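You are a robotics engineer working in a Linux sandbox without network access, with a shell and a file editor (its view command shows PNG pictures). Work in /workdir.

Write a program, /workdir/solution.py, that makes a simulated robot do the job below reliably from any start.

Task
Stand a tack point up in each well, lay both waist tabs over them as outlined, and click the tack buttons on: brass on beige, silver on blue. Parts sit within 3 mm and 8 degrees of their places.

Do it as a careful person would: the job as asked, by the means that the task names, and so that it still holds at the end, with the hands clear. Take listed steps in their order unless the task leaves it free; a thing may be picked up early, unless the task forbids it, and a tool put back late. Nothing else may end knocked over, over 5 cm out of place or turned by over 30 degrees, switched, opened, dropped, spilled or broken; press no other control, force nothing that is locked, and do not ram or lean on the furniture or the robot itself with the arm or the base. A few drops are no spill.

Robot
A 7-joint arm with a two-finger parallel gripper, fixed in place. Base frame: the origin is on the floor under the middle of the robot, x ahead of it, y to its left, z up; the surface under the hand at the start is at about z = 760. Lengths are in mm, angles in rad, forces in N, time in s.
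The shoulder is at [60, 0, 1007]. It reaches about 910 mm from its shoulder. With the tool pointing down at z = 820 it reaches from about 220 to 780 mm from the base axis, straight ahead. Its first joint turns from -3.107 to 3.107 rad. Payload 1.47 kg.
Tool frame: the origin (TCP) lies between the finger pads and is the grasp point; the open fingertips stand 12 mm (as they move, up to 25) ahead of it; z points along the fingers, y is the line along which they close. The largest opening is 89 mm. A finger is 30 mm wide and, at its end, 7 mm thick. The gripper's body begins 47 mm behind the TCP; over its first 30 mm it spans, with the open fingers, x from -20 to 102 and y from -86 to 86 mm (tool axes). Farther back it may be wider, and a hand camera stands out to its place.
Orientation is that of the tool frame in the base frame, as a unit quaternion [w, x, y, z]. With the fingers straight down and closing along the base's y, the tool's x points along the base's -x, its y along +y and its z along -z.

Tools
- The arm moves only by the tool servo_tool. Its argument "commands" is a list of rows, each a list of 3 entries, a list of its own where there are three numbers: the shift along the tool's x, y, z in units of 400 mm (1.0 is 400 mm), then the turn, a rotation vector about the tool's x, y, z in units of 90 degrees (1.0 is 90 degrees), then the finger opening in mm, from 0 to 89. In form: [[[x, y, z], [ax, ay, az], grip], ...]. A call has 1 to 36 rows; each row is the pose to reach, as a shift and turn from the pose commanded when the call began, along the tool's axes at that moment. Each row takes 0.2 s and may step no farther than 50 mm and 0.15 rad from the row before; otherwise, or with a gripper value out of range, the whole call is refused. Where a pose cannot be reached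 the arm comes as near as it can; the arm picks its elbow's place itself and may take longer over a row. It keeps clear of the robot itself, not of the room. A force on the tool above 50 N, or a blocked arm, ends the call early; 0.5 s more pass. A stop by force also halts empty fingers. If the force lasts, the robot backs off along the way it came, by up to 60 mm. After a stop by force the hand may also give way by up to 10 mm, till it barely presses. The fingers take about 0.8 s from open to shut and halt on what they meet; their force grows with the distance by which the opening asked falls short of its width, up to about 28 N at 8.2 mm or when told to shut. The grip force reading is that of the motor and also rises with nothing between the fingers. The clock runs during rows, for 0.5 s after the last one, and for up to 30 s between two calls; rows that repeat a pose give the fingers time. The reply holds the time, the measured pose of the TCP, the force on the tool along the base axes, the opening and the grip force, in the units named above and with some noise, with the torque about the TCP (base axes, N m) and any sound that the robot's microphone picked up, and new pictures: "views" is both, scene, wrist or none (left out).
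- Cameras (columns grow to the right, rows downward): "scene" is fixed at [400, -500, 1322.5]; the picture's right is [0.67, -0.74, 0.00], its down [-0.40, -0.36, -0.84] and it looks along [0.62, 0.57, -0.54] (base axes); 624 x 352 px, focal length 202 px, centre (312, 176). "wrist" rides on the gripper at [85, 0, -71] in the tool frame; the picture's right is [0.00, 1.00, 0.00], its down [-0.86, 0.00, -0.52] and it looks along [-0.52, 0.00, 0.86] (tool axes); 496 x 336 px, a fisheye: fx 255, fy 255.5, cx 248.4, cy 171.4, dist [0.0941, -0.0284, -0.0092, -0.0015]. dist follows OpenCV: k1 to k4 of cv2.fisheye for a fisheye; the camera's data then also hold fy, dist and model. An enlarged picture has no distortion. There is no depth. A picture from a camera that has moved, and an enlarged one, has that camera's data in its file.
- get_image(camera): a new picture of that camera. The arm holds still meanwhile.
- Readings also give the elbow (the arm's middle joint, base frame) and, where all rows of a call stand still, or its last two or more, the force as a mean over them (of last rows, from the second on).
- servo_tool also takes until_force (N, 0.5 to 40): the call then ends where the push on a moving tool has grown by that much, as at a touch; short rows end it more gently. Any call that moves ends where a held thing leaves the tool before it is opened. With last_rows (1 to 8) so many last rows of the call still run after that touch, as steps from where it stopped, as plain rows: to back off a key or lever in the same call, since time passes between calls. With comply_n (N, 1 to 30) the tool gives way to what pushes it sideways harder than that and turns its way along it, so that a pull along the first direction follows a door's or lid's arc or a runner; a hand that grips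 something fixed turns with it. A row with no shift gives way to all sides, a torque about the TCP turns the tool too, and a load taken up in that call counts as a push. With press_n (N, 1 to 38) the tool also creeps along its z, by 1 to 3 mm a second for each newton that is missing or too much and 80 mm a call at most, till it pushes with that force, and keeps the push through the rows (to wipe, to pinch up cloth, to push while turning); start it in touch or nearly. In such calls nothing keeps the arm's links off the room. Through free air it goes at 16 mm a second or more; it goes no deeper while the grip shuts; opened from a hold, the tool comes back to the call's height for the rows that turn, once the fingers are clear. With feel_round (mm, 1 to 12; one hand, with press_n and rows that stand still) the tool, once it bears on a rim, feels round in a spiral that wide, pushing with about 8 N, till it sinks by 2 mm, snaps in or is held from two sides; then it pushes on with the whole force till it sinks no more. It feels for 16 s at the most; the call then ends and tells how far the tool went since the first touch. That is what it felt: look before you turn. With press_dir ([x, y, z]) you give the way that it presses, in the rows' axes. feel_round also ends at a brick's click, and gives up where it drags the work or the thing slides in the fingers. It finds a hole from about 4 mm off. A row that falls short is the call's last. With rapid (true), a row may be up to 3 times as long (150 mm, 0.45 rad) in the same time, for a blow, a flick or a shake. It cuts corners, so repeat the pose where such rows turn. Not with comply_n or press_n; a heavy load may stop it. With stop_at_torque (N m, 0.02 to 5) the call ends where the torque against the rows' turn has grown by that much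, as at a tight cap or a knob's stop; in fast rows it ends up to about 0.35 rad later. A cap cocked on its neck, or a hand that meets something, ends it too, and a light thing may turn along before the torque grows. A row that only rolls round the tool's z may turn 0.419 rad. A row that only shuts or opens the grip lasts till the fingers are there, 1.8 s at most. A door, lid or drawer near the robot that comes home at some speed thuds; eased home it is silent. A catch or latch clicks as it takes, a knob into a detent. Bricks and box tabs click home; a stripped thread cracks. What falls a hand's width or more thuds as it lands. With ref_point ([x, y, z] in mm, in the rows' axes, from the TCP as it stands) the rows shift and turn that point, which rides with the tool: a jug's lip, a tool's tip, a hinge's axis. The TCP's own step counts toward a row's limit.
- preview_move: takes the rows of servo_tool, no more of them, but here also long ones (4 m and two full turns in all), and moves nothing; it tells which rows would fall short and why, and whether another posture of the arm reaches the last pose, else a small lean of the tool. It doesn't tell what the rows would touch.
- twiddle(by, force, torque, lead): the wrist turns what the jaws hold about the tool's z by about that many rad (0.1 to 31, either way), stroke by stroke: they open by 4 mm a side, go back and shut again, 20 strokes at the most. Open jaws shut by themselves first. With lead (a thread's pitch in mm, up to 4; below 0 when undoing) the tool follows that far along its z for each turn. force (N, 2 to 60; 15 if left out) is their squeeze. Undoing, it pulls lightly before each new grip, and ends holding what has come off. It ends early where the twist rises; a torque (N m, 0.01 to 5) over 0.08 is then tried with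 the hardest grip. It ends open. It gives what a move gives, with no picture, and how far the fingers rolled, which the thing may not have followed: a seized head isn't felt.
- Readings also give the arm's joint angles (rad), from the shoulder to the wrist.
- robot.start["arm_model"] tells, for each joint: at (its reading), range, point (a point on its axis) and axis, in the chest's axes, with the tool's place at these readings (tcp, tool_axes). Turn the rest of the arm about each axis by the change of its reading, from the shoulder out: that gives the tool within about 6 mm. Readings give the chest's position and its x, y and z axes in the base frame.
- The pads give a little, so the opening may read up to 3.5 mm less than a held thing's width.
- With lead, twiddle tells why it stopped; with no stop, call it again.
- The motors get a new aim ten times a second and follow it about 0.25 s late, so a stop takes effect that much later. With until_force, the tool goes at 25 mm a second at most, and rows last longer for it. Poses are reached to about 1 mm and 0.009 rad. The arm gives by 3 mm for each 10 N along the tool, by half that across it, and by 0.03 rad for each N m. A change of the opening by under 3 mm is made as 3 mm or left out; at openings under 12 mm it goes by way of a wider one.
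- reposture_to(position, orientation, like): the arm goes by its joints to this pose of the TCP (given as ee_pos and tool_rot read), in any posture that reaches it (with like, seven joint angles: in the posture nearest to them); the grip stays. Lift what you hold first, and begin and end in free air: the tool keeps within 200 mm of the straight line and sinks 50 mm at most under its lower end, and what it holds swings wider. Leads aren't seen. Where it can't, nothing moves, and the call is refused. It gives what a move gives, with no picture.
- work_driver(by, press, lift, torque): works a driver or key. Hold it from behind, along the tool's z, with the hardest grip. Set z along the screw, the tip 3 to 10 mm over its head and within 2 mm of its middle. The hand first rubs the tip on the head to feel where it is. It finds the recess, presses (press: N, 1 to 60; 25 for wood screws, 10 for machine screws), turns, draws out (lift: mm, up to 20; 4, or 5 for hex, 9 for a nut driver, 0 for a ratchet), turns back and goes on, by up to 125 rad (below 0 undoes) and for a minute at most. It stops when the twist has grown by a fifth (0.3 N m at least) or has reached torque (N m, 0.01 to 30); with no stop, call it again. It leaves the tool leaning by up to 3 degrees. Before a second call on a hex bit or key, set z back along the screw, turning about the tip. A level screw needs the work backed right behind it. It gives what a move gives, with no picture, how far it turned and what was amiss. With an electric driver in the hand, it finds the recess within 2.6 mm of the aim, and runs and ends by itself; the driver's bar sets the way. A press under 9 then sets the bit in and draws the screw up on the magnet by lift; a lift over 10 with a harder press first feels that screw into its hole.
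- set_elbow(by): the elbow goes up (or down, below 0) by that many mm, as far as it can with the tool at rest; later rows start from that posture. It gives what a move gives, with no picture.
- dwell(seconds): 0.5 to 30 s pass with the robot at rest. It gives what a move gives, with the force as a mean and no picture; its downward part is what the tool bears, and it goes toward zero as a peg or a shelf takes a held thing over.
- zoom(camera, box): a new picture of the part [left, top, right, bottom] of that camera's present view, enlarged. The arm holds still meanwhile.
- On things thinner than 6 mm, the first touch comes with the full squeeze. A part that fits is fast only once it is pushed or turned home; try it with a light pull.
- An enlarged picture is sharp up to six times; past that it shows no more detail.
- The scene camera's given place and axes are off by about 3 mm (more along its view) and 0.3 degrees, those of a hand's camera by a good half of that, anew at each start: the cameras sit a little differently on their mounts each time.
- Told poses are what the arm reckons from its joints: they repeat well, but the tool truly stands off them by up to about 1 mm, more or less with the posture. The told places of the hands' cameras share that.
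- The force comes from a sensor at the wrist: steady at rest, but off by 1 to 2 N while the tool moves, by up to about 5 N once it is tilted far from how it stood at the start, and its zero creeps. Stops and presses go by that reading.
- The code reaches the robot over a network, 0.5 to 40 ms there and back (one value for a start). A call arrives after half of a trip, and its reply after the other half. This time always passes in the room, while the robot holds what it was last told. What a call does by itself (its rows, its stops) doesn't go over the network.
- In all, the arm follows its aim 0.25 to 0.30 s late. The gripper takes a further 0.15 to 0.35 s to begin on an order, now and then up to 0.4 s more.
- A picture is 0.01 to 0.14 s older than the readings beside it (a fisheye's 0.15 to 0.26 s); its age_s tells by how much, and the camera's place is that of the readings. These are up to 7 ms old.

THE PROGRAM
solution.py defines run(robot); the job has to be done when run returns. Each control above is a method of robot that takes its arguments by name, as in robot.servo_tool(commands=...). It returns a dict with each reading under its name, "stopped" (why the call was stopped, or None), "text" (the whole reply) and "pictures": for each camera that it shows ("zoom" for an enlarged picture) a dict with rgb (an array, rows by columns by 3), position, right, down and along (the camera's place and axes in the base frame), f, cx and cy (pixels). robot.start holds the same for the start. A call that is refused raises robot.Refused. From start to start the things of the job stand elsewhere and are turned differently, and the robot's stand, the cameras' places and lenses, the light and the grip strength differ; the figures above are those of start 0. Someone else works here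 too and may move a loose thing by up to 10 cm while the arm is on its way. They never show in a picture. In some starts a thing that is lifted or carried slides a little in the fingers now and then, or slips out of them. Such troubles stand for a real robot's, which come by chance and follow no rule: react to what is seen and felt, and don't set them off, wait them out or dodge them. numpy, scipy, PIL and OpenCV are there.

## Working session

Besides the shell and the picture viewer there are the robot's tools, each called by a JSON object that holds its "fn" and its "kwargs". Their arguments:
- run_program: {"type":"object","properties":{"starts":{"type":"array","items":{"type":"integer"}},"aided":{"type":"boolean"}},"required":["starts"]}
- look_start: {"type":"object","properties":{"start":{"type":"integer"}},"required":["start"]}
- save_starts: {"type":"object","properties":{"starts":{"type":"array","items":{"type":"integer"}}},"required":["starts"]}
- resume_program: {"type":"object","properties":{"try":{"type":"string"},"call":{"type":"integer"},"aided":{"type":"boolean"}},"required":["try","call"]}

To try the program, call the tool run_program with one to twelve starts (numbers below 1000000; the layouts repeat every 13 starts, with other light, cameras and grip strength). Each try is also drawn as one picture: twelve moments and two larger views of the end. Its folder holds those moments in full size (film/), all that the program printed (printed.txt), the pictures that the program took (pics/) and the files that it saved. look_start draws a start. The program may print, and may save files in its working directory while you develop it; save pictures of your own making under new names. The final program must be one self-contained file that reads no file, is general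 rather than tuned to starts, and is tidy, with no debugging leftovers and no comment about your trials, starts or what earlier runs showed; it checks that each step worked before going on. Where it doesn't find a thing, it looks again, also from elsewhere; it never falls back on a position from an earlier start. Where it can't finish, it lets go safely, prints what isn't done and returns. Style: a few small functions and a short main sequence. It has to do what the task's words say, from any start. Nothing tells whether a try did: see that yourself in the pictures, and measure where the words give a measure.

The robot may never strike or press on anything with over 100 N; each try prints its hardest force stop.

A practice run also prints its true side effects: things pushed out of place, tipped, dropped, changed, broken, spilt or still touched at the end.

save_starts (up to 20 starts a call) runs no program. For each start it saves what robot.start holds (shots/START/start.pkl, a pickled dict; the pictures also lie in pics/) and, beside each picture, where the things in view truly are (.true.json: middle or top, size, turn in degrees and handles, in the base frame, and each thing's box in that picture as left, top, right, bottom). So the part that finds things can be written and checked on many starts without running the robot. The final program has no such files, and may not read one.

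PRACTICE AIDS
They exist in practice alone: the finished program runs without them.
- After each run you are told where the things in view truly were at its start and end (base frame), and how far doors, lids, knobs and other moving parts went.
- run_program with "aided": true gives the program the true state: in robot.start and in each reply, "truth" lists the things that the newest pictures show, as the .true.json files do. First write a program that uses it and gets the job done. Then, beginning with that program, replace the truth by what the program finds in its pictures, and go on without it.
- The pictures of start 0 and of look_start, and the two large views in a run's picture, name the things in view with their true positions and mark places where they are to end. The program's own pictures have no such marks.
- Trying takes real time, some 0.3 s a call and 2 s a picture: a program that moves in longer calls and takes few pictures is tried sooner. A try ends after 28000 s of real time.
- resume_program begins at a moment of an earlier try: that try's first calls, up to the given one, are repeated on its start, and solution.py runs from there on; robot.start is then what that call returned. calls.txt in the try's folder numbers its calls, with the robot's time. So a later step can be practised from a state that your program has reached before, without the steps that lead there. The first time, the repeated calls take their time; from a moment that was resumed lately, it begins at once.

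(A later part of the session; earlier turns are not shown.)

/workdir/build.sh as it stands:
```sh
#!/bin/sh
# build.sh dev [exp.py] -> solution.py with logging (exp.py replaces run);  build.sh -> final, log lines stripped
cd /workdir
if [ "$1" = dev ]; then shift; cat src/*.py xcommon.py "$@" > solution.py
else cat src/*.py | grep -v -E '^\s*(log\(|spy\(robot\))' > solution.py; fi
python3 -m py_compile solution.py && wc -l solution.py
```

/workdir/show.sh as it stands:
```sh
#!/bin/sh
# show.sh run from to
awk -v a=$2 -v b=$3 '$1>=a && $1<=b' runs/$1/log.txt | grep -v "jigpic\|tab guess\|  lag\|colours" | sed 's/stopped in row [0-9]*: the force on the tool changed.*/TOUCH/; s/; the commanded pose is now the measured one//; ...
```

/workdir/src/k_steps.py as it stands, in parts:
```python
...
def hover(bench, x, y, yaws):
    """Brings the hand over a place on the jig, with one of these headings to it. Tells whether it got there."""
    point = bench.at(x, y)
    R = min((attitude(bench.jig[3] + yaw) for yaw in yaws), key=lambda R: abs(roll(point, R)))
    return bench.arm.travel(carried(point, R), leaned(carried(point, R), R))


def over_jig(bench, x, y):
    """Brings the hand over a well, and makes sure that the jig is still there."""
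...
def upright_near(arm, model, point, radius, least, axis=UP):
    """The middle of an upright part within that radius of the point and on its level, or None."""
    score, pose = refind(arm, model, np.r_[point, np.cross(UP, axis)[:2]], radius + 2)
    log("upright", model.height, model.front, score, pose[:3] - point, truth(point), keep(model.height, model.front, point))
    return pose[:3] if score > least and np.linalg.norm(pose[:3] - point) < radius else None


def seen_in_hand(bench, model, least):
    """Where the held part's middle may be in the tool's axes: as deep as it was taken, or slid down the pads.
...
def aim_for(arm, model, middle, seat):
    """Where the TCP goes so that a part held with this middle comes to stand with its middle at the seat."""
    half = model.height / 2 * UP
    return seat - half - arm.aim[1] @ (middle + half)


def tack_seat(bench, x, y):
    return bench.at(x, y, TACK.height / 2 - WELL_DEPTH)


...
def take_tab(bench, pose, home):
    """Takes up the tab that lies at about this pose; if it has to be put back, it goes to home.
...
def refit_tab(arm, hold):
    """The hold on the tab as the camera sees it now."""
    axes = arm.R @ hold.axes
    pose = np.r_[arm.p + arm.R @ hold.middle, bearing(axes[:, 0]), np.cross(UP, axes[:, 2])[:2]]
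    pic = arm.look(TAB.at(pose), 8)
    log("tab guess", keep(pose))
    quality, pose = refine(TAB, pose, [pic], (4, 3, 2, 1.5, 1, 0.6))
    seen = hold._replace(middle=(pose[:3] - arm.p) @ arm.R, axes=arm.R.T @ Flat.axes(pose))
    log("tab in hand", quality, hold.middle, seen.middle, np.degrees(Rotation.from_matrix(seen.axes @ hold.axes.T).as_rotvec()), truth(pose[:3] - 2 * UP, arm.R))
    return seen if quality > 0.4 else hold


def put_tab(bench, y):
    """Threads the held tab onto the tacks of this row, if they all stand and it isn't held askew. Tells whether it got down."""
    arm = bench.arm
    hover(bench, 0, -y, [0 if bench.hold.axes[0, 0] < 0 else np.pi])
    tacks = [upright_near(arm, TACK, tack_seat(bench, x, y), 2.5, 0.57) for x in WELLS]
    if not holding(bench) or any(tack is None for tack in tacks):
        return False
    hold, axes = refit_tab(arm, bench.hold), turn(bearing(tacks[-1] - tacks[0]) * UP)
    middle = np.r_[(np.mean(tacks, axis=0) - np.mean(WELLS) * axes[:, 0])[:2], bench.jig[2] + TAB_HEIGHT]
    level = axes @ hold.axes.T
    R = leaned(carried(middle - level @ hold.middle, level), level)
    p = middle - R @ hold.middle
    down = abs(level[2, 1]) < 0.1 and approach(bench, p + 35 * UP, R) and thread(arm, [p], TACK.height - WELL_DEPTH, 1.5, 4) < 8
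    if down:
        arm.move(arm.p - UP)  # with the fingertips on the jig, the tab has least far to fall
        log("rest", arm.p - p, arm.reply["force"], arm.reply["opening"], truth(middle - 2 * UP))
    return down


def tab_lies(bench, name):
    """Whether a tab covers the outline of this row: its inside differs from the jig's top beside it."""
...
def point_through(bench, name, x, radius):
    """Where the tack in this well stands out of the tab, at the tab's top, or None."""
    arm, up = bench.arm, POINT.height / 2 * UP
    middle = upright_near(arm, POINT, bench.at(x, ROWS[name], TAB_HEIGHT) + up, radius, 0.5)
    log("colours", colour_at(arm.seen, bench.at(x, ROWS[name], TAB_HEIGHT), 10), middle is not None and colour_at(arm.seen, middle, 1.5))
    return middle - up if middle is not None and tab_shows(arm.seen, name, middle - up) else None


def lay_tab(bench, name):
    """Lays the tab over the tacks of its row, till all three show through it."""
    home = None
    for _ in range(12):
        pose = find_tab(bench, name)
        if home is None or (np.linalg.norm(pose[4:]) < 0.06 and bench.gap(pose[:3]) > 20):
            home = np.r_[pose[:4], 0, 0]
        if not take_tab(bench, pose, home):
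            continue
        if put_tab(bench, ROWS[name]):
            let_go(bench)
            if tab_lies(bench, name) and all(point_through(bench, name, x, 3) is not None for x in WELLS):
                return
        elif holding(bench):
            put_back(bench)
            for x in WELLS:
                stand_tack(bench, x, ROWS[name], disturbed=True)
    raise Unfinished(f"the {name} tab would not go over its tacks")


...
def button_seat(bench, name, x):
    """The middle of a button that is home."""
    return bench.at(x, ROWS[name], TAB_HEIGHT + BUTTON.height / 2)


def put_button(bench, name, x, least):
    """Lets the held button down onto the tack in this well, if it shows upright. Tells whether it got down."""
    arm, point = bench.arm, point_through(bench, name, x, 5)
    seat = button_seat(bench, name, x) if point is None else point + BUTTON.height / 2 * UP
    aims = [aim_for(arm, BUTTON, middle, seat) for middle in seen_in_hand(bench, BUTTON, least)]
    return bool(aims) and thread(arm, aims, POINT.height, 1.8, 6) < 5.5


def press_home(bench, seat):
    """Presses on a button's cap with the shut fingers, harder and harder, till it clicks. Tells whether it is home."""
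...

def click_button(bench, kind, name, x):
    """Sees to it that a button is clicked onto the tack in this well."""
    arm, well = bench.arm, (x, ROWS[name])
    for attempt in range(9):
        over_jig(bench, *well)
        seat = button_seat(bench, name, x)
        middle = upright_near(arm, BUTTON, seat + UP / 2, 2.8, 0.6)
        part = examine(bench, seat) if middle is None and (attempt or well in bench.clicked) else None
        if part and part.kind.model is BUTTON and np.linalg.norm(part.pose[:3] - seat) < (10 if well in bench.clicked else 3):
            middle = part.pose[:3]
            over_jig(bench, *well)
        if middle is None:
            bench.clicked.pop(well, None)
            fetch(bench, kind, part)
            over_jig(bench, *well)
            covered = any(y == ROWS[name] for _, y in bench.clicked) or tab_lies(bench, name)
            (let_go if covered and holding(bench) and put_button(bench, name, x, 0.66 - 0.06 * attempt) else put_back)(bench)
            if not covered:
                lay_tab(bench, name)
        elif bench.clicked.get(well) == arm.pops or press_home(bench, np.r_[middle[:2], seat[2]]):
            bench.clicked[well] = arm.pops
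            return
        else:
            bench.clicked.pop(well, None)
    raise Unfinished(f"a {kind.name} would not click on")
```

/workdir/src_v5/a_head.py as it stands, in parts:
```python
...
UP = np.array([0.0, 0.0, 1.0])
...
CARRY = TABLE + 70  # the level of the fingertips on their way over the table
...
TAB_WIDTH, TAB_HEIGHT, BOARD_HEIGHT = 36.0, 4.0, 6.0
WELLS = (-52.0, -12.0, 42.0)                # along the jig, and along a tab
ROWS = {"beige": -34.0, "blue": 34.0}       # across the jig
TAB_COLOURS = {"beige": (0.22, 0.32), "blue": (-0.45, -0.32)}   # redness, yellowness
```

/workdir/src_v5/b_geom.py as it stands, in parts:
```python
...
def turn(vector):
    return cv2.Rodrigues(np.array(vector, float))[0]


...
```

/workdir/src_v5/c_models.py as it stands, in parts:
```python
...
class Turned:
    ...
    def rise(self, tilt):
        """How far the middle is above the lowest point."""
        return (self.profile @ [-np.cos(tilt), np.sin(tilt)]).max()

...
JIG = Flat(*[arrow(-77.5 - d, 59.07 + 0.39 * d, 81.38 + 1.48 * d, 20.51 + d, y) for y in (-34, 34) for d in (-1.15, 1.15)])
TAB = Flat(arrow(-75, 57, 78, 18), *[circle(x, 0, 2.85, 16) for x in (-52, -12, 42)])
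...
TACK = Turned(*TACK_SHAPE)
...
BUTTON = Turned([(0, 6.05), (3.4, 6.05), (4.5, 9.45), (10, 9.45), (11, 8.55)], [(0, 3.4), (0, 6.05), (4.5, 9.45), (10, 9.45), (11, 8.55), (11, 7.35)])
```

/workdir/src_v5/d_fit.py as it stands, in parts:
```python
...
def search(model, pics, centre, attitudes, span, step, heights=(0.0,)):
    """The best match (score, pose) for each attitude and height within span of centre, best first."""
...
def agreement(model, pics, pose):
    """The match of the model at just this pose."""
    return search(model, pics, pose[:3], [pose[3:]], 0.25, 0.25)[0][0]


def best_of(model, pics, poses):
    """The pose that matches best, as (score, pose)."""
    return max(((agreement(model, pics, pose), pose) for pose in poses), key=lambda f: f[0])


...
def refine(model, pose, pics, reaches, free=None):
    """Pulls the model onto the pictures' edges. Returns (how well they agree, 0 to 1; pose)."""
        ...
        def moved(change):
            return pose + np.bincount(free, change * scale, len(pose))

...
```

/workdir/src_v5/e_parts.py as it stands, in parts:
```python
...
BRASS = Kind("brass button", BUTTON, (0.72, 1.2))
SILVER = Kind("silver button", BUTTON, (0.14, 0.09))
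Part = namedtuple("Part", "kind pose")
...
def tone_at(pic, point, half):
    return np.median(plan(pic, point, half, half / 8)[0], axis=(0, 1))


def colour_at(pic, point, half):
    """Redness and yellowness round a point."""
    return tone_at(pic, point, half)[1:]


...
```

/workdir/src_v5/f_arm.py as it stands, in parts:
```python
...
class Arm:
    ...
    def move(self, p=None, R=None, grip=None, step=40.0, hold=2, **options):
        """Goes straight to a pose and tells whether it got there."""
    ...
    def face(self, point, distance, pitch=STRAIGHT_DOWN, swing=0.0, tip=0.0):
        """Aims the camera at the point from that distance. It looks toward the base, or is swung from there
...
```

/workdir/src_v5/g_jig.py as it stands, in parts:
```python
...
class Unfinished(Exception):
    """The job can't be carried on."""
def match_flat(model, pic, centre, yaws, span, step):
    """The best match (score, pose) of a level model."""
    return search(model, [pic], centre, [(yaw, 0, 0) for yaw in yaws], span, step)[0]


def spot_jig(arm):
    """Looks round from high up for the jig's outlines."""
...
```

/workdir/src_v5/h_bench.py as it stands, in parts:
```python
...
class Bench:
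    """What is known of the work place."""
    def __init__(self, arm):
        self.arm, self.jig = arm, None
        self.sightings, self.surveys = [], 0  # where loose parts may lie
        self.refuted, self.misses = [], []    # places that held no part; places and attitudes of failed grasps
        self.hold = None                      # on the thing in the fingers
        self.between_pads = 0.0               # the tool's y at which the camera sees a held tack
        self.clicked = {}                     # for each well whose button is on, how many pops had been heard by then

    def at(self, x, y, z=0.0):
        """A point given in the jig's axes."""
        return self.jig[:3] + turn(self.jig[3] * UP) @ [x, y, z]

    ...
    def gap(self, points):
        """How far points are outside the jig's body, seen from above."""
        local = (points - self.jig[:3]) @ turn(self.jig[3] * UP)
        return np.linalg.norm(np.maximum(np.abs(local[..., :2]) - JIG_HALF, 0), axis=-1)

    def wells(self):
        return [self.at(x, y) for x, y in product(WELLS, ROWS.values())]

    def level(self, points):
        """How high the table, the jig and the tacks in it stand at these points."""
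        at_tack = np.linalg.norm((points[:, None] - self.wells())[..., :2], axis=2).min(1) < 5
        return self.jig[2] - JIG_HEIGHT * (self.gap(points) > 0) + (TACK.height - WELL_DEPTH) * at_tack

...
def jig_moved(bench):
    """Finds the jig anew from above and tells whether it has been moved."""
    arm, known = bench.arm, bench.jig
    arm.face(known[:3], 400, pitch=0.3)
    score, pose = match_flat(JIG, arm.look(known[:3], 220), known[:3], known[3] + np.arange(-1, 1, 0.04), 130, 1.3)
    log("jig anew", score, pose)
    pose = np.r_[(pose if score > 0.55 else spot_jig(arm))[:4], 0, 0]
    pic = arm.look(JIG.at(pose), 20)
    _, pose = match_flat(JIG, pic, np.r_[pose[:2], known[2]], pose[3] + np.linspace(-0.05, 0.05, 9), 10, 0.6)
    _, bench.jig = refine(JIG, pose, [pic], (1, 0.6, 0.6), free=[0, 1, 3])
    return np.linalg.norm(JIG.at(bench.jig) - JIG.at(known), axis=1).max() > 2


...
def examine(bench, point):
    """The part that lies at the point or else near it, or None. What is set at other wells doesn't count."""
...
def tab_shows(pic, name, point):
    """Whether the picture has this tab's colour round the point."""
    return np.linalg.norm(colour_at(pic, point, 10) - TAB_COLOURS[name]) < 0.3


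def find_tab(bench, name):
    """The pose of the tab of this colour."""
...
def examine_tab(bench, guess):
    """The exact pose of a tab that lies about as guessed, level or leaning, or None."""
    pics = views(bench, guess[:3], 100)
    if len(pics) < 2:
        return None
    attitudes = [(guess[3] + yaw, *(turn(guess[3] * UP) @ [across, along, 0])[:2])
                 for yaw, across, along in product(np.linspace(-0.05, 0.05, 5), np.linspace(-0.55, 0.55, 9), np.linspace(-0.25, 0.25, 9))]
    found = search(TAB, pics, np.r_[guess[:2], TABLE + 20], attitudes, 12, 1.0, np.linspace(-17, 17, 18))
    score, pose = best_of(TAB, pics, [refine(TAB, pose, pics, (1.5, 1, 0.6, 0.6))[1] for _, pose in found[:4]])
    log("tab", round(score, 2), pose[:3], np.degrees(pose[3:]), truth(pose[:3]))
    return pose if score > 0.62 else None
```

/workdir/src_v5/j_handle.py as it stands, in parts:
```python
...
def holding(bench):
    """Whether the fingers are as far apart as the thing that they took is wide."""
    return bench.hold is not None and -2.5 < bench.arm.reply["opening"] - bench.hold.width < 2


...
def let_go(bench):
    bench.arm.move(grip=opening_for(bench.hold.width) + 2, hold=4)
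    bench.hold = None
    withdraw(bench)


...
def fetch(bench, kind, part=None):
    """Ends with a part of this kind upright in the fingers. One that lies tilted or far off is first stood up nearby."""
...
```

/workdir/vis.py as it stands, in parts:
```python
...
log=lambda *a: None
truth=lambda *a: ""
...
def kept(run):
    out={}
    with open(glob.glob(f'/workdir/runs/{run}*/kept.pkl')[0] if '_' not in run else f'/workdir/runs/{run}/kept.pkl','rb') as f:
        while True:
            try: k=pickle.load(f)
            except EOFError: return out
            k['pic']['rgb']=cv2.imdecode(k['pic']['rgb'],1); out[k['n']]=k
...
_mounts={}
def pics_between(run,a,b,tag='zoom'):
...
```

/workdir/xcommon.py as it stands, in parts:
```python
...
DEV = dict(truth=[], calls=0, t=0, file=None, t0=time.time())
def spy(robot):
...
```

```bash
cd /workdir; python3 - <<'E'
def sub(f,*pairs):
    s=open(f).read()
    for a,b in pairs:
        assert s.count(a)==1,a
        s=s.replace(a,b)
    open(f,'w').write(s)
sub('src/h_bench.py',
("""        self.clicked = {}  ""","""        self.homes = {}                       # for each tab, the pose in which it can be laid aside
        self.clicked = {}  """),
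('''        """How high the table, the jig and the tacks in it stand at these points."""
        at_tack = np.linalg.norm((points[:, None] - self.wells())[..., :2], axis=2).min(1) < 5
''','''        """How high the table, the jig and the tacks and buttons on it stand at these points."""
        radii = [12 if well in self.clicked else 5 for well in product(WELLS, ROWS.values())]
        at_tack = (np.linalg.norm((points[:, None] - self.wells())[..., :2], axis=2) < radii).any(1)
'''),
('''    """Finds the jig anew from above and tells whether it has been moved."""
    arm, known = bench.arm, bench.jig
    arm.face(known[:3], 400, pitch=0.3)
    score, pose = match_flat(JIG, arm.look(known[:3], 220), known[:3], known[3] + np.arange(-1, 1, 0.04), 130, 1.3)
    log("jig anew", score, pose)
    pose = np.r_[(pose if score > 0.55 else spot_jig(arm))[:4], 0, 0]
''','''    """Finds the jig anew from above and tells whether it has been moved. In its known place a weaker match will do,
    since a tab may hide some of the outlines."""
    arm, known = bench.arm, bench.jig
    arm.face(known[:3], 400, pitch=0.3)
    pic = arm.look(known[:3], 220)
    there, pose = match_flat(JIG, pic, known[:3], known[3] + np.arange(-1, 1, 0.04), 130, 1.3)
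    here, _ = match_flat(JIG, pic, known[:3], [known[3]], 4, 1.3)
    log("jig anew", there, here, pose)
    pose = known if here > max(there - 0.15, 0.33) else pose if there > 0.5 else np.r_[spot_jig(arm)[:4], 0, 0]
'''),
('''    """The exact pose of a tab that lies about as guessed, level or leaning, or None."""''',
 '''    """The exact pose of a tab that lies about as guessed, or None. Level is preferred."""'''),
('''    log("tab", round(score, 2), pose[:3], np.degrees(pose[3:]), truth(pose[:3]))
    return pose if score > 0.62 else None
''','''    _, level = refine(TAB, np.r_[pose[:4], 0, 0], pics, (1.5, 1, 0.6, 0.6), free=[0, 1, 2, 3])
    log("tab", round(score, 2), pose[:3], np.degrees(pose[3:]), "level", agreement(TAB, pics, level), level[:3], truth(pose[:3]))
    return None if score < 0.62 else level if agreement(TAB, pics, level) > score - 0.05 else pose
'''))
sub('src/k_steps.py',
('''    quality, pose = refine(TAB, pose, [pic], (4, 3, 2, 1.5, 1, 0.6))
''','''    found = search(TAB, [pic], pose[:3], [pose[3:] + [yaw, 0, 0] for yaw in (-0.01, 0, 0.01)], 4, 0.5, np.arange(-4.0, 3))
    fits = [refine(TAB, guess, [pic], (1.5, 1, 0.6, 0.6))[1] for _, guess in found[:2]]
    score, pose = best_of(TAB, [pic], fits + [refine(TAB, pose, [pic], (4, 3, 2, 1.5, 1, 0.6))[1]])
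'''),
('log("tab in hand", quality,','log("tab in hand", score,'),
("    return seen if quality > 0.4 else hold\n","    return seen if score > 0.5 else hold\n"),
("""    tacks = [upright_near(arm, TACK, tack_seat(bench, x, y), 2.5, 0.57) for x in WELLS]
""","""    tacks = [tack_seat(bench, x, y) if (x, y) in bench.clicked else upright_near(arm, TACK, tack_seat(bench, x, y), 2.5, 0.57)
             for x in WELLS]
"""),
('''    """Lays the tab over the tacks of its row, till all three show through it."""
    home = None
    for _ in range(12):
        pose = find_tab(bench, name)
        if home is None or (np.linalg.norm(pose[4:]) < 0.06 and bench.gap(pose[:3]) > 20):
            home = np.r_[pose[:4], 0, 0]
        if not take_tab(bench, pose, home):
''','''    """Lays the tab over the tacks of its row, till they show through it. Those with a button on go with the tab."""
    loose = [x for x in WELLS if (x, ROWS[name]) not in bench.clicked]
    for _ in range(12):
        pose = find_tab(bench, name)
        if name not in bench.homes or (np.linalg.norm(pose[4:]) < 0.06 and bench.gap(pose[:3]) > 20):
            bench.homes[name] = np.r_[pose[:4], 0, 0]
        if not take_tab(bench, pose, bench.homes[name]):
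'''),
("is not None for x in WELLS):\n                return","is not None for x in loose):\n                return"),
("            for x in WELLS:\n                stand_tack","            for x in loose:\n                stand_tack"),
('''    """Lets the held button down onto the tack in this well, if it shows upright. Tells whether it got down."""
    arm, point = bench.arm, point_through(bench, name, x, 5)
    seat = button_seat(bench, name, x) if point is None else point + BUTTON.height / 2 * UP
    aims = [aim_for(arm, BUTTON, middle, seat) for middle in seen_in_hand(bench, BUTTON, least)]
''','''    """Lets the held button down onto the tack in this well, if both show upright. Tells whether it got down."""
    arm, point = bench.arm, point_through(bench, name, x, 5)
    middles = [] if point is None else seen_in_hand(bench, BUTTON, least)
    aims = [aim_for(arm, BUTTON, middle, point + BUTTON.height / 2 * UP) for middle in middles]
'''))
s=open('src/k_steps.py').read()
i=s.index('def click_button')
s=s[:i]+'''def look_at_well(bench, name, x, thorough):
    """What a well of a laid tab shows, as (state, part): a button "on" its tack, a "ready" tack, perhaps with a
    stray part beside it, or a tab or tack that is "amiss"."""
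    well = (x, ROWS[name])
    over_jig(bench, *well)
    seat = button_seat(bench, name, x)
    middle = upright_near(bench.arm, BUTTON, seat + UP / 2, 2.8, 0.6)
    if middle is not None:
        return "on", Part(None, np.r_[middle, 0, 0])
    if not tab_lies(bench, name):
        return "amiss", None
    if point_through(bench, name, x, 5) is not None:
        return "ready", examine(bench, seat) if thorough else None
    part = examine(bench, seat)
    off = np.linalg.norm(part.pose[:3] - seat) if part and part.kind.model is BUTTON else np.inf
    if off < (10 if well in bench.clicked else 3):
        over_jig(bench, *well)
        return "on", part
    return "ready" if off < 20 else "amiss", part


def click_button(bench, kind, name, x):
    """Sees to it that a button is clicked onto the tack in this well. A tab that has left its place is laid again."""
    arm, well = bench.arm, (x, ROWS[name])
    for attempt in range(10):
        state, part = look_at_well(bench, name, x, thorough=attempt > 0)
        log("well", state)
        if state == "amiss":
            lay_tab(bench, name)
            continue
        clicked = bench.clicked.pop(well, None) == arm.pops
        if state == "ready":
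            fetch(bench, kind, part)
            over_jig(bench, *well)
            (let_go if holding(bench) and put_button(bench, name, x, 0.66 - 0.06 * attempt) else put_back)(bench)
        elif clicked or press_home(bench, np.r_[part.pose[:2], button_seat(bench, name, x)[2]]):
            bench.clicked[well] = arm.pops
            return
    raise Unfinished(f"a {kind.name} would not click on")
'''
open('src/k_steps.py','w').write(s)
E
./build.sh dev
cat > t_cov.py <<'E'
from vis import *
import os
class A:
    def look(s,*a): return s.pic
out=[]; col=[]
for f in sorted(glob.glob('runs/0[2-4]*/log.txt')):
    run=f.split('/')[1]
    if not os.path.exists(f'runs/{run}/kept.pkl'): continue
    step=''; todo=[]
    for l in open(f):
        if '=====' in l: step=l.split('=====')[1].strip()
        if 'jigpic' in l and 'button' in step: todo.append((int(l.split('#')[1]),step))
        if ' colours ' in l:
            c=np.array(l.split('[')[1].split(']')[0].split(),float); col.append((min(np.linalg.norm(c-v) for v in TAB_COLOURS.values()),run,l.split()[0]))
    if not todo or run[:3] not in ('034','035','036','040','048'): continue
    K=kept(run)
    for n,step in todo:
        k=K[n]; b=Bench(A()); b.arm.pic=k['pic']; b.jig=k['data'][0]; name='beige' if 'brass' in step else 'blue'; y=ROWS[name]
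        pairs = [(b.at(x, y + 9 * side, TAB_HEIGHT), b.at(x, y + 27 * side)) for x, side in product((-68, -36, -28, 4, 12, 20, 28, 58), (-1, 1))]
        c=np.median([tone_at(k['pic'], i, 2) - tone_at(k['pic'], o, 2) for i,o in pairs], axis=0)
        out.append((round(float(np.linalg.norm(c)),2),run,k['call'],step))
print(len(out)); [print(o) for o in sorted(out)[:14]]
[print(c) for c in sorted(col)[-6:]]
E
timeout 550 python3 t_cov.py
```

```text
1398 solution.py
517
(0.15, '048_start81', 669, 'silver button 1')
(0.2, '048_start81', 696, 'silver button 1')
(0.47, '040_start76', 1390, 'the last check of brass button 2')
(0.51, '040_start76', 949, 'brass button 2')
(0.53, '040_start76', 987, 'brass button 2')
(0.55, '040_start76', 1406, 'the last check of silver button 3')
(0.55, '048_start79', 773, 'the last check of silver button 1')
(0.56, '040_start76', 977, 'brass button 2')
(0.56, '040_start76', 1386, 'the last check of brass button 1')
(0.57, '035_start66', 761, 'silver button 1')
(0.57, '040_start74', 788, 'the last check of silver button 1')
(0.57, '040_start74', 792, 'the last check of silver button 2')
(0.57, '040_start76', 936, 'brass button 1')
(0.58, '034_start68', 995, 'silver button 3')
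(np.float64(0.2596150997149434), '040_start75', '423')
(np.float64(0.2596150997149434), '040_start75', '714')
(np.float64(0.26925824035672524), '040_start75', '422')
(np.float64(0.2751363298439521), '040_start75', '377')
(np.float64(0.2751363298439521), '040_start75', '665')
(np.float64(0.2816025568065745), '040_start75', '421')
```

```bash
cd /workdir; python3 - <<'E'
import glob,numpy as np,re
np.set_printoptions(suppress=True,precision=2,linewidth=170)
for f in sorted(glob.glob('runs/0[2-4]*/log.txt')):
    B=[];U=[];FB=[];FU=[];step=''
    for l in open(f):
        if '=====' in l: step=l
        if ' colours ' in l:
            c=np.array(l.split('[')[1].split(']')[0].split(),float); (B if ('beige' in step or 'brass' in step) else U).append(c)
        if ' tabs ' in l:
            m=re.findall(r'\(([\d.]+) \[([^\]]+)\] \[([^\]]+)\]\)',l)
            if m: (FB if 'beige' in l else FU).append([np.array(x[2].split(),float) for x in m if float(x[0])==max(float(y[0]) for y in m)][0])
    if B and U: print(f[5:-8],'beige',np.min(B,0),np.max(B,0),'far',FB[0],'| blue',np.min(U,0),np.max(U,0),'far',FU[0] if FU else '')
E
```

```text
020_start41 beige [0.17 0.31] [0.39 0.42] far [0.13 0.18] | blue [-0.46 -0.28] [-0.3  -0.24] far [-0.49 -0.3 ]
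020_start45 beige [0.15 0.28] [0.18 0.3 ] far [0.12 0.27] | blue [-0.53 -0.36] [-0.48 -0.35] far [-0.56 -0.36]
020_start50 beige [0.17 0.27] [0.24 0.32] far [0.2  0.31] | blue [-0.53 -0.35] [-0.4  -0.32] far [-0.25 -0.27]
023_start40 beige [0.16 0.25] [0.18 0.26] far [0.15 0.25] | blue [-0.53 -0.4 ] [-0.49 -0.38] far [-0.53 -0.39]
023_start43 beige [0.25 0.28] [0.3  0.31] far [0.19 0.12] | blue [-0.41 -0.33] [-0.38 -0.3 ] far [-0.43 -0.34]
023_start44 beige [0.16 0.3 ] [0.19 0.32] far [0.16 0.31] | blue [-0.52 -0.34] [-0.48 -0.33] far [-0.51 -0.34]
023_start46 beige [0.13 0.25] [0.23 0.33] far [0.16 0.28] | blue [-0.49 -0.35] [-0.42 -0.32] far [-0.55 -0.35]
023_start48 beige [0.15 0.25] [0.24 0.31] far [0.18 0.26] | blue [-0.5  -0.37] [-0.43 -0.34] far [-0.52 -0.36]
023_start49 beige [0.24 0.29] [0.27 0.31] far [0.21 0.28] | blue [-0.43 -0.34] [-0.38 -0.33] far [-0.48 -0.36]
027_start52 beige [0.3  0.36] [0.33 0.37] far [0.2  0.18] | blue [-0.37 -0.31] [-0.35 -0.29] far [-0.43 -0.31]
028_start62 beige [0.11 0.28] [0.13 0.28] far [0.11 0.27] | blue [-0.56 -0.39] [-0.49 -0.36] far [-0.61 -0.41]
029_start56 beige [0.18 0.26] [0.25 0.32] far [0.06 0.1 ] | blue [-0.52 -0.35] [-0.43 -0.34] far [-0.52 -0.35]
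034_start64 beige [0.2  0.28] [0.32 0.33] far [0.24 0.3 ] | blue [-0.43 -0.33] [-0.34 -0.3 ] far [-0.45 -0.32]
034_start65 beige [0.32 0.34] [0.35 0.36] far [0.24 0.3 ] | blue [-0.39 -0.32] [-0.31 -0.31] far [-0.44 -0.33]
034_start68 beige [0.16 0.28] [0.18 0.29] far [0.08 0.13] | blue [-0.52 -0.36] [-0.49 -0.34] far [-0.54 -0.37]
034_start73 beige [0.18 0.28] [0.29 0.35] far [0.21 0.31] | blue [-0.44 -0.32] [-0.38 -0.3 ] far [-0.48 -0.32]
035_start66 beige [0.13 0.25] [0.27 0.34] far [0.16 0.28] | blue [-0.41 -0.33] [-0.38 -0.31] far [-0.51 -0.36]
035_start67 beige [0.15 0.25] [0.22 0.3 ] far [0.16 0.27] | blue [-0.51 -0.38] [-0.45 -0.35] far [-0.49 -0.36]
035_start69 beige [0.3  0.33] [0.42 0.4 ] far [0.21 0.05] | blue [-0.34 -0.28] [-0.24 -0.26] far [-0.33 -0.28]
035_start70 beige [0.26 0.3 ] [0.29 0.32] far [0.24 0.28] | blue [-0.43 -0.36] [-0.37 -0.34] far [-0.44 -0.36]
035_start71 beige [0.21 0.29] [0.24 0.32] far [0.19 0.28] | blue [-0.47 -0.35] [-0.42 -0.34] far [-0.5  -0.35]
035_start72 beige [0.27 0.33] [0.29 0.34] far [0.25 0.32] | blue [-0.42 -0.32] [-0.36 -0.31] far [-0.45 -0.3 ]
036_start82 beige [0.14 0.26] [0.24 0.33] far [0.03 0.09] | blue [-0.56 -0.34] [-0.4  -0.32] far [-0.55 -0.36]
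036_start83 beige [0.19 0.36] [0.23 0.38] far [0.17 0.35] | blue [-0.48 -0.29] [-0.43 -0.27] far [-0.51 -0.29]
036_start86 beige [0.14 0.21] [0.32 0.33] far [0.16 0.24] | blue [-0.44 -0.34] [-0.35 -0.33] far [-0.52 -0.36]
038_start8 beige [0.23 0.3 ] [0.41 0.41] far [0.16 0.1 ] | blue [-0.36 -0.27] [-0.28 -0.25] far [-0.42 -0.27]
040_start74 beige [0.06 0.24] [0.15 0.31] far [0.07 0.26] | blue [-0.59 -0.37] [-0.51 -0.35] far [-0.6  -0.38]
040_start75 beige [0.44 0.39] [0.48 0.41] far [0.43 0.25] | blue [-0.22 -0.25] [-0.18 -0.24] far [-0.29 -0.26]
040_start76 beige [0.26 0.31] [0.37 0.39] far [0.35 0.38] | blue [-0.39 -0.29] [-0.26 -0.26] far [-0.34 -0.29]
040_start99 beige [0.08 0.23] [0.21 0.32] far [0.12 0.26] | blue [-0.55 -0.36] [-0.46 -0.35] far [-0.57 -0.37]
048_start77 beige [0.2  0.29] [0.3  0.35] far [0.24 0.31] | blue [-0.45 -0.31] [-0.36 -0.29] far [-0.46 -0.3 ]
048_start78 beige [0.27 0.32] [0.29 0.33] far [0.22 0.29] | blue [-0.43 -0.35] [-0.37 -0.33] far [-0.46 -0.36]
048_start79 beige [0.3  0.33] [0.34 0.35] far [0.22 0.28] | blue [-0.36 -0.34] [-0.31 -0.31] far [-0.44 -0.35]
048_start80 beige [0.24 0.29] [0.34 0.36] far [0.25 0.31] | blue [-0.39 -0.32] [-0.31 -0.3 ] far [-0.41 -0.32]
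048_start81 beige [0.16 0.26] [0.18 0.28] far [0.16 0.27] | blue [-0.49 -0.38] [-0.48 -0.37] far [-0.29 -0.18]
```

```bash
cd /workdir; python3 - <<'E'
def sub(f,*pairs):
    s=open(f).read()
    for a,b in pairs:
        assert s.count(a)==1,a
        s=s.replace(a,b)
    open(f,'w').write(s)
sub('src/h_bench.py',
('''    """Whether the picture has this tab's colour round the point."""
    return np.linalg.norm(colour_at(pic, point, 10) - TAB_COLOURS[name]) < 0.3
''','''    """Whether the picture has this tab's colour round the point. Redness counts less, as the light changes it most."""
    return np.linalg.norm((colour_at(pic, point, 10) - TAB_COLOURS[name]) * [0.6, 1]) < 0.3
'''))
sub('src/k_steps.py',
('''    middles = [] if point is None else seen_in_hand(bench, BUTTON, least)
''','''    middles = seen_in_hand(bench, BUTTON, least) if point is not None and tab_lies(bench, name) else []
'''))
E
cat > exp24.py <<'E'

# dev harness: resume at "silver button 1" of a logged try, displace tabs at chosen steps
def displace(bench, name, shift, yaw, lift):
    arm = bench.arm
    pose = np.r_[bench.at(0, ROWS[name], TAB_HEIGHT), bench.jig[3], 0, 0]
    hover(bench, 0, ROWS[name], (0, np.pi))
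    if take_tab(bench, pose, pose):
        p, R = bench.hold.origin
        R2 = turn(yaw * UP) @ R
        p2 = p + turn(bench.jig[3] * UP) @ [*shift, 0]
        arm.move(np.r_[p2[:2], arm.p[2]], R2)
        arm.move(p2 + lift * UP, until_force=3)
        let_go(bench)
    log('INJECTED', name, shift, yaw)
def run(robot):
    r = robot.dwell(seconds=0.5); r['pictures'] = robot.get_image(camera='wrist')['pictures']
    robot.start = r; spy(robot)
    bench = Bench(Arm(robot)); arm = bench.arm; DEV.update(arm=arm)
    arm.mount, bench.jig = np.array(MOUNT), np.array(JIGPOSE)
    bench.homes = {k: np.array([x, y, 776, np.radians(a), 0, 0]) for k, (x, y, a) in HOMES.items()}
    bench.clicked = {(x, ROWS['beige']): 0 for x in WELLS}
    buttons = [(f"{kind.name} {n + 1}", click_button, (kind, name, x))
               for name, kind in (("beige", BRASS), ("blue", SILVER)) for n, x in enumerate(WELLS)]
    steps = buttons[3:] + [(f"the last check of {label}", *rest) for label, *rest in buttons]
    try:
        for label, step, arguments in steps:
            if label in INJECT: displace(bench, *INJECT[label])
            log("=====", label)
            step(bench, *arguments)
    except Unfinished as e: print(e)
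    arm.rise(CARRY + 100); log('end')
E
cat > t_m.py <<'E'
from vis import *
import vis
run=sys.argv[1]; pics_between(run,0,0); K=kept(run)
k=[k for k in K.values() if len(k['data'])==1 and np.shape(k['data'][0])==(6,) and k['data'][0][4]==0][-1]
print('MOUNT, JIGPOSE =',_mounts[run][0].round(4).tolist(),',',k['data'][0].round(4).tolist())
T=[[np.array(x.split(']')[0].split(),float) for x in l.split('[')[1:3]] for l in open(f'runs/{run}/log.txt') if ' tab 0.' in l and float(l.split()[3])>.7]
print('HOMES =',{n:(float(t[0][0]),float(t[0][1]),float(t[1][0])) for n,t in zip(ROWS,(T[0],T[-1]))})
E
python3 t_m.py 048_start81 | tee -a exp24.py; echo "INJECT = {'silver button 1': ('blue', (-40, -14), -0.1, 6), 'silver button 2': ('blue', (25, 12), 0.15, 6), 'the last check of brass button 1': ('beige', (-30, -15), 0.1, 6)}" >> exp24.py; ./build.sh dev exp24.py
```

```text
1430 solution.py
Traceback (most recent call last):
  File "/workdir/t_m.py", line 5, in <module>
    print('MOUNT, JIGPOSE =',_mounts[run][0].round(4).tolist(),',',k['data'][0].round(4).tolist())
                             ^^^^^^^
NameError: name '_mounts' is not defined
```

```bash
cd /workdir; sed -i 's/,_mounts/,vis._mounts/' t_m.py; python3 t_m.py 048_start81 | tee -a exp24.py; ./build.sh dev exp24.py
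```

```text
MOUNT, JIGPOSE = [-0.2778, -34.5274, -102.8114, -0.001, 0.0031, -0.003] , [407.845, 403.7276, 773.2477, 5.4169, 0.0, 0.0]
HOMES = {'beige': (291.21, 478.05, 46.65), 'blue': (238.83, 527.5, 46.61)}
1432 solution.py
```

{"fn": "resume_program", "kwargs": {"try": "048_start81", "call": 666}}

```text
start 81: the program ran to its end; ended at 2582 s after 988 calls; force stops 0; side effects: none; picture: runs/051_start81/film.png
truly, at the start (base frame, mm): button jig middle [407.0, 404.0, 766.0], turned -50.0 degrees; beige waist tab middle [291.0, 479.0, 774.0], turned 46.0 degrees; copper tack middle [529.0, 341.0, 773.0], turned -11.0 degrees; blue waist tab middle [239.0, 528.0, 774.0], turned 46.0 degrees; copper tack middle [329.0, 287.0, 767.0], turned -29.0 degrees; brass tack button middle [572.0, 381.0, 765.0], turned -117.0 degrees; brass tack button middle [619.0, 329.0, 765.0], turned -166.0 degrees; brass tack button middle [380.0, 242.0, 765.0], turned -111.0 degrees; silver tack button middle [620.0, 222.0, 765.0], turned 126.0 degrees; silver tack button middle [412.0, 172.0, 765.0], turned -134.0 degrees; silver tack button middle [533.0, 419.0, 765.0], turned 124.0 degrees; green button board middle [520.0, 259.0, 763.0], turned -45.0 degrees
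truly, at the end (base frame, mm): button jig middle [407.0, 404.0, 766.0], turned -50.0 degrees; beige waist tab middle [350.0, 395.0, 778.0], turned -44.0 degrees; blue waist tab middle [433.0, 423.0, 775.0], turned -50.0 degrees; brass tack button middle [340.0, 405.0, 786.0], turned 157.0 degrees; brass tack button middle [380.0, 368.0, 786.0], turned 58.0 degrees; brass tack button middle [312.0, 433.0, 786.0], turned -101.0 degrees; silver tack button middle [399.0, 465.0, 783.0], turned 22.0 degrees; silver tack button middle [460.0, 393.0, 783.0], turned 178.0 degrees; silver tack button middle [425.0, 434.0, 783.0], turned 34.0 degrees; tab rest middle [263.0, 502.0, 766.0], turned -44.0 degrees; denim patch middle [456.0, 552.0, 763.0], its own corners [[403.0, 537.0, 761.0], [467.0, 508.0, 761.0], [507.0, 566.0, 761.0], [445.0, 595.0, 761.0]], 100% lying open; green button board middle [520.0, 259.0, 763.0], turned -45.0 degrees; twill facing strip middle [562.0, 530.0, 763.0], its own corners [[463.0, 488.0, 761.0], [502.0, 446.0, 761.0], [656.0, 575.0, 766.0], [619.0, 616.0, 761.0]], 100% lying open; twill pocket piece middle [388.0, 666.0, 761.0], its own corners [[290.0, 661.0, 761.0], [383.0, 575.0, 761.0], [481.0, 669.0, 761.0], [389.0, 756.0, 761.0]], 100% lying open; empty bobbin middle [514.0, 634.0, 770.0], turned -45.0 degrees; pencil middle [651.0, 369.0, 764.0], turned -51.0 degrees
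truly, parts that move: spares drawer slides from 0 (shut) to 110 (open) mm: 0 at the start, 0 to 0 on the way, 0 at the end; sliders drawer slides from 0 (shut) to 110 (open) mm: 0 at the start, 0 to 0 on the way, 0 at the end; thimbles drawer slides from 0 (shut) to 110 (open) mm: 0 at the start, 0 to 0 on the way, 0 at the end
the beige tab was not found
```

```bash
cd /workdir; ./show.sh 051_start81 0 1000 | grep -E "=====|INJ|well|tab |tabs|covered|anew|put back|rest|heard" | cut -c1-140
```

```text
 8 1068 tab near 0.74 -3.50 36.00 [433.36 425.89 777.25] [310.36 0. 0. ] 
 18 1088 INJECTED blue (-40 -14) -0.10
 18 1088 ===== silver button 1
 23 1091 covered 0.23 #3
 23 1091 well amiss
 29 1099 tabs blue (0.56 [392.45 448.53] [-0.47 -0.36])
 39 1112 tab 0.87 [394.25 446.54 783.93] [304.5 12.04 -17.47] level 0.54 [394.07 446.42 784.79] 
 45 1127 tab near 0.90 -3.50 35.76 [395.78 448.06 783.93] [304.35 12.04 -17.47] 
 56 1142 put back [236.43 524.96 795.26]
 83 1180 tabs blue (0.51 [441.45 417.73] [-0.34 -0.21]) (0.46 [228.65 522.73] [-0.48 -0.35]) (0.64 [235.65 529.73] [-0.51 -0.36])
 93 1196 tab 0.92 [238.15 527.86 775.91] [46.72 0.44 0.31] level 0.92 [238.19 527.9 775.93] 
 99 1212 tab near 0.96 -3.50 36.00 [237.94 528.07 775.93] [46.67 0. 0. ] 
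 109 1226 put back [235.79 525.35 795.19]
 181 1330 tabs blue (0.46 [228.65 522.73] [-0.52 -0.36]) (0.63 [235.65 531.13] [-0.54 -0.37])
 191 1343 tab 0.91 [238.22 528.02 775.97] [46.88 0.51 0.45] level 0.91 [238.24 528.05 775.99] 
 197 1359 tab near 0.96 -3.50 36.00 [237.9 528.46 775.99] [46.79 0. 0. ] 
 207 1374 put back [235.85 525.49 795.25]
 234 1410 tabs blue (0.52 [441.45 417.73] [-0.32 -0.21]) (0.60 [235.65 531.13] [-0.55 -0.37])
 244 1425 tab 0.92 [237.95 528.37 776.01] [47.01 0.59 0.39] level 0.92 [237.96 528.41 776. ] 
 250 1441 tab near 0.97 -3.50 36.00 [237.57 528.55 776. ] [46.95 0. 0. ] 
 260 1455 put back [235.58 525.85 795.26]
 287 1493 tabs blue (0.47 [441.45 417.73] [-0.33 -0.22]) (0.53 [237.05 529.73] [-0.55 -0.36])
 297 1507 tab 0.92 [238.24 528.07 776.12] [47.28 0.49 0.32] level 0.93 [238.27 528.13 776.13] 
 303 1523 tab near 0.97 -3.50 36.00 [237.6 528.43 776.13] [47.18 0. 0. ] 
 313 1537 put back [235.9 525.56 795.39]
 340 1575 tabs blue (0.48 [441.45 417.73] [-0.31 -0.22]) (0.54 [235.65 529.73] [-0.55 -0.37])
 350 1590 tab 0.92 [238.41 528.07 776.1 ] [47.56 0.49 0.37] level 0.92 [238.43 528.11 776.1 ] 
 356 1606 tab near 0.96 -3.50 36.00 [238.16 528.41 776.1 ] [47.47 0. 0. ] 
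 366 1620 put back [236.07 525.52 795.36]
 393 1657 tabs blue (0.51 [440.05 419.13] [-0.27 -0.18]) (0.58 [237.05 529.73] [-0.52 -0.36])
 403 1672 tab 0.92 [238.7 528.32 775.5 ] [47.67 0.51 0.51] level 0.92 [238.69 528.36 775.56] 
 409 1688 tab near 0.96 -3.50 36.00 [238.13 528.6 775.56] [47.58 0. 0. ] 
 419 1703 put back [236.33 525.77 794.82]
 446 1741 tabs blue (0.49 [441.45 417.73] [-0.28 -0.2 ]) (0.58 [237.05 531.13] [-0.53 -0.37])
 456 1755 tab 0.92 [238.52 529.2 776.01] [47.56 0.76 0.55] level 0.92 [238.54 529.26 776.11] 
 462 1771 tab near 0.96 -3.50 36.00 [238.26 529.47 776.11] [47.51 0. 0. ] 
 472 1786 put back [236.18 526.67 795.37]
 499 1824 tabs blue (0.49 [441.45 417.73] [-0.32 -0.21]) (0.59 [237.05 531.13] [-0.54 -0.36])
 509 1839 tab 0.92 [239.13 529.86 775.81] [47.64 0.51 0.35] level 0.92 [239.15 529.9 775.79] 
 515 1856 tab near 0.96 -3.50 36.00 [238.41 529.96 775.79] [47.57 0. 0. ] 
 525 1870 put back [236.79 527.32 795.05]
 552 1908 tabs blue (0.50 [441.45 417.73] [-0.33 -0.2 ]) (0.60 [237.05 532.53] [-0.54 -0.37])
 562 1922 tab 0.92 [238.99 530.28 775.89] [47.55 0.5 0.39] level 0.92 [238.99 530.32 775.88] 
 568 1938 tab near 0.96 -3.50 36.00 [238.64 530.52 775.88] [47.47 0. 0. ] 
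 579 1952 tab in hand 0.89 [3.72 0.13 19.11] [4.52 -1. 19.31] [0.21 -0.15 -0.27] 
 586 1966 rest [-0.11 0.02 1.15] [-0.5, -0.6, 2.6] 36.00 
 590 1971 covered 0.62 #93
 598 1975 covered 0.63 #99
 610 1988 well ready
 676 2087 covered 0.68 #103
 686 2102 well on
 691 2115 heard: snap
 702 2131 tab near 0.77 -3.50 36.00 [431.96 424.7 777.25] [310.4 0. 0. ] 
 712 2150 INJECTED blue (25 12) 0.15
 712 2150 ===== silver button 2
 717 2155 covered 0.03 #109
 717 2155 well amiss
 723 2163 tabs blue (0.48 [431.65 426.13] [-0.12 -0.2 ]) (0.47 [468.05 426.13] [-0.43 -0.34])
 733 2177 tab 0.30 [431.16 423.6 766.42] [310.61 -18.03 18.99] level 0.20 [431.06 423.39 765.92] 
 743 2194 tab 0.74 [468. 423.51 779.03] [318.77 0.22 1.53] level 0.65 [467.86 423.58 779.06] 
 749 2208 tab near 0.77 -8.50 36.00 [469.34 424.57 779.03] [318.8 0.22 1.53] 
 759 2222 tab in hand 0.69 [8.62 0.09 18.87] [8.79 -1.04 19.62] [0.9 -0.46 0.26] 
 766 2235 rest [0.47 0.41 1.29] [-0.4, -1.1, 2.6] 36.00 
 770 2240 covered 0.62 #113
 777 2244 covered 0.65 #118
 789 2258 well ready
 816 2310 covered 0.66 #122
 826 2324 well on
 831 2338 heard: snap
 834 2343 ===== silver button 3
 839 2346 covered 0.59 #128
 840 2346 well ready
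 868 2389 covered 0.58 #132
 882 2410 jig anew 0.74 0.74 [403.95 405.03 773.25 5.42 0. 0. ]
 886 2414 well on
 892 2430 heard: snap
 903 2447 tab near 0.67 -3.50 36.00 [380.58 379.24 777.25] [310.34 0. 0. ] 
 913 2466 INJECTED beige (-30 -15) 0.10
 913 2466 ===== the last check of brass button 1
 918 2471 covered 0.19 #138
 918 2471 well amiss
 924 2478 tabs beige (0.55 [346.26 398.47] [0.23 0.32]) (0.51 [428.86 432.07] [0.11 0.04])
 934 2491 tab 0.58 [348.43 395.82 780.32] [316.14 -0.48 0.85] level 0.58 [348.4 395.89 780.55] 
 944 2509 tab 0.48 [435.61 426.81 784.61] [310.38 3.96 2.52] level 0.50 [435.84 426.67 784.94] 
 947 2519 tabs beige (0.47 [346.91 395.65] [0.28 0.43])
 957 2533 tab 0.57 [348.52 395.76 780.42] [316.18 -0.52 0.81] level 0.57 [348.53 395.77 780.59] 
 960 2542 tabs beige
 963 2547 tabs beige (0.52 [345.96 397.62] [0.29 0.39])
 973 2560 tab 0.56 [348.55 395.85 780.24] [316.14 -0.51 0.89] level 0.55 [348.52 395.89 780.46] 
 976 2569 tabs beige (0.54 [345.17 400.72] [0.24 0.32])
 986 2582 tab 0.54 [348.47 395.7 779.79] [316.2 -0.66 0.9 ] level 0.55 [348.5 395.72 780.06] 
```

```bash
cd /workdir; ./show.sh 051_start81 45 262 | grep -E "upright|identify|lean|put back|picked|lower" | cut -c1-140; ./show.sh 051_start81 520 582 | grep -E "upright|identify|lean|put back|picked|lower" | cut -c1-140
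```

```text
 47 1132 lower [-0.16 -0.32 0.36] TOUCH
 54 1142 upright 15 -inf 0.84 [-0.38 3.15 0. ] #4
 55 1142 upright 15 -inf 0.87 [-0.28 2.93 0. ] #5
 56 1142 upright 15 -inf 0.84 [-0.04 2.19 0. ] #6
 56 1142 put back [236.43 524.96 795.26]
 62 1157 lower [0.2 -0.1 2.64] TOUCH
 69 1166 upright 15 -inf 0.86 [-1.38 0.76 0. ] #8
 69 1166 lean 0.89
 73 1169 upright 15 -inf 0.86 [-1.54 0.72 0. ] #10
 73 1169 lean 0.94
 77 1172 upright 15 -inf 0.87 [-1.54 0.34 0. ] #12
 77 1172 lean 0.91
 101 1217 lower [-0.24 0.17 0.31] 
 107 1226 upright 15 -inf 0.86 [-0.41 2.68 0. ] #13
 108 1226 upright 15 -inf 0.87 [-0.45 2.52 0. ] #14
 109 1226 upright 15 -inf 0.85 [-0.23 1.84 0. ] #15
 109 1226 put back [235.79 525.35 795.19]
 115 1242 lower [0.2 0.1 0.41] TOUCH
 122 1250 upright 15 -inf 0.87 [-1.23 0.62 0. ] #17
 122 1250 lean 1.03
 126 1253 upright 15 -inf 0.86 [-1.68 0.68 0. ] #19
 137 1266 identify 0.85 0.41 tack [424.57 435.63 778. ] 1.63 [1.25 0.58] 
 146 1284 lower [-0.11 0.17 0.1 ] 
 149 1288 picked True 4.10
 153 1291 upright 15 2.50 0.90 [-0.5 0.19 0. ] #21
 155 1297 lower [0.47 0.54 2.77] TOUCH
 158 1302 lower [-0.53 -0.36 2.27] TOUCH
 161 1307 lower [0.29 0.56 2.77] TOUCH
 164 1313 lower [-0.14 0.12 -0.23] TOUCH
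 171 1320 upright 15 -inf 0.87 [-0.86 -0.49 0. ] #23
 171 1320 lean 0.95
 175 1323 upright 15 -inf 0.87 [-1.25 -0.04 0. ] #25
 175 1323 lean 1.07
 199 1365 lower [-0.6 0.29 0.35] 
 205 1374 upright 15 -inf 0.85 [-0.05 3.1 0. ] #26
 206 1374 upright 15 -inf 0.80 [0.58 1.92 0. ] #27
 207 1374 upright 15 -inf 0.85 [0.05 2.2 0. ] #28
 207 1374 put back [235.85 525.49 795.25]
 213 1389 lower [0.5 0.5 0.45] TOUCH
 220 1397 upright 15 -inf 0.85 [-1.37 0.74 0. ] #30
 220 1397 lean 0.81
 224 1400 upright 15 -inf 0.87 [-0.65 -0.22 0. ] #32
 224 1400 lean 0.98
 228 1403 upright 15 -inf 0.88 [-1.48 0.18 0. ] #34
 228 1403 lean 0.94
 252 1447 lower [-0.28 0.3 0.34] 
 258 1455 upright 15 -inf 0.84 [-0.19 2.62 0. ] #35
 259 1455 upright 15 -inf 0.80 [0.5 1.48 0. ] #36
 260 1455 upright 15 -inf 0.86 [-0.12 1.91 0. ] #37
 260 1455 put back [235.58 525.85 795.26]
 523 1870 upright 15 -inf 0.85 [-0.54 2.78 0. ] #80
 524 1870 upright 15 -inf 0.80 [0.33 1.57 0. ] #81
 525 1870 upright 15 -inf 0.85 [-0.26 1.87 0. ] #82
 525 1870 put back [236.79 527.32 795.05]
 531 1886 lower [0.4 0.8 0.45] TOUCH
 538 1894 upright 15 -inf 0.86 [-1.4 0.78 0. ] #84
 538 1894 lean 1.12
 542 1897 upright 15 -inf 0.88 [-0.7 -0.36 0. ] #86
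 542 1897 lean 0.77
 546 1900 upright 15 -inf 0.86 [-1.41 0.09 0. ] #88
 546 1900 lean 0.91
 570 1944 lower [-0.18 -0.14 -0.14] 
 576 1952 upright 15 -inf 0.85 [-0.18 2.43 0. ] #89
 577 1952 upright 15 -inf 0.80 [0.53 1.29 0. ] #90
 578 1952 upright 15 -inf 0.86 [-0.06 1.7 0. ] #91
```

```bash
cd /workdir; ./show.sh 051_start81 0 262 | grep -E " jig 0" | cut -c1-100; ./show.sh 048_start81 0 520 | grep -E " cal | jig 0" | tail -8; grep " cal " runs/048_start81/log.txt;  python3 - <<'E'
import glob,numpy as np
np.set_printoptions(suppress=True,precision=2,linewidth=170)
out=[]
for f in sorted(glob.glob('runs/0[2-5]*/log.txt')):
    L=open(f).read().splitlines()
    for i,l in enumerate(L):
        if 'tab guess' in l and all('upright 15' in m for m in L[i-3:i]):
            d=np.array([m.split('[')[1].split(']')[0].split() for m in L[i-3:i]],float)
            out.append([np.linalg.norm(d,axis=1).max(),np.linalg.norm(d-d.mean(0),axis=1).max(),min(float(m.split()[5]) for m in L[i-3:i])])
out=np.array(out); print(len(out)); print(np.percentile(out,[0,5,50,90,95,100],axis=0))
E
```

```text
 21 1091 jig 0.63 0.48 [-1.29 0.37] 0.04
 68 1166 jig 0.79 0.56 [-1.19 0.48] 0.05
 72 1169 jig 0.64 0.53 [-1.17 0.3 ] 0.05
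 76 1172 jig 0.79 0.52 [-1.6 0.07] 0.10
 121 1250 jig 0.79 0.54 [-1.1 0.43] 0.05
 125 1253 jig 0.65 0.52 [-1.34 0.21] 0.06
 152 1291 jig 0.75 0.54 [-1.34 0.19] 0.07
 170 1320 jig 0.75 0.55 [-1.35 0.19] 0.07
 174 1323 jig 0.66 0.51 [-1.29 0.12] 0.04
 219 1397 jig 0.79 0.55 [-1.17 0.4 ] 0.04
 223 1400 jig 0.64 0.53 [-1.13 0.37] 0.07
 227 1403 jig 0.78 0.51 [-1.3 0.23] 0.08
 284 456 jig 0.79 0.53 [0.41 0.45] 0.06
 288 459 jig 0.86 0.59 [0.33 0.41] 0.02
 315 498 jig 0.87 0.58 [0.47 0.22] 0.03
 324 512 jig 0.86 0.58 [0.46 0.21] 0.03
 328 514 jig 0.78 0.59 [0.09 -0.13] 0.04
 409 659 jig 0.80 0.58 [0.48 -0.07] 0.12
 418 672 jig 0.78 0.58 [0.52 0.1 ] 0.06
 516 817 jig 0.89 0.61 [-0.22 0.4 ] -0.00
  24   41 cal [0.07 1.31 1.4 ] [-0.06  0.18 -0.17] [407.85 403.85 773.25   5.42] 0.14 773.24
96
[[0.34 0.14 0.73]
 [0.45 0.22 0.74]
 [0.78 0.52 0.79]
 [1.32 0.65 0.83]
 [1.54 0.72 0.85]
 [2.44 1.05 0.86]]
```

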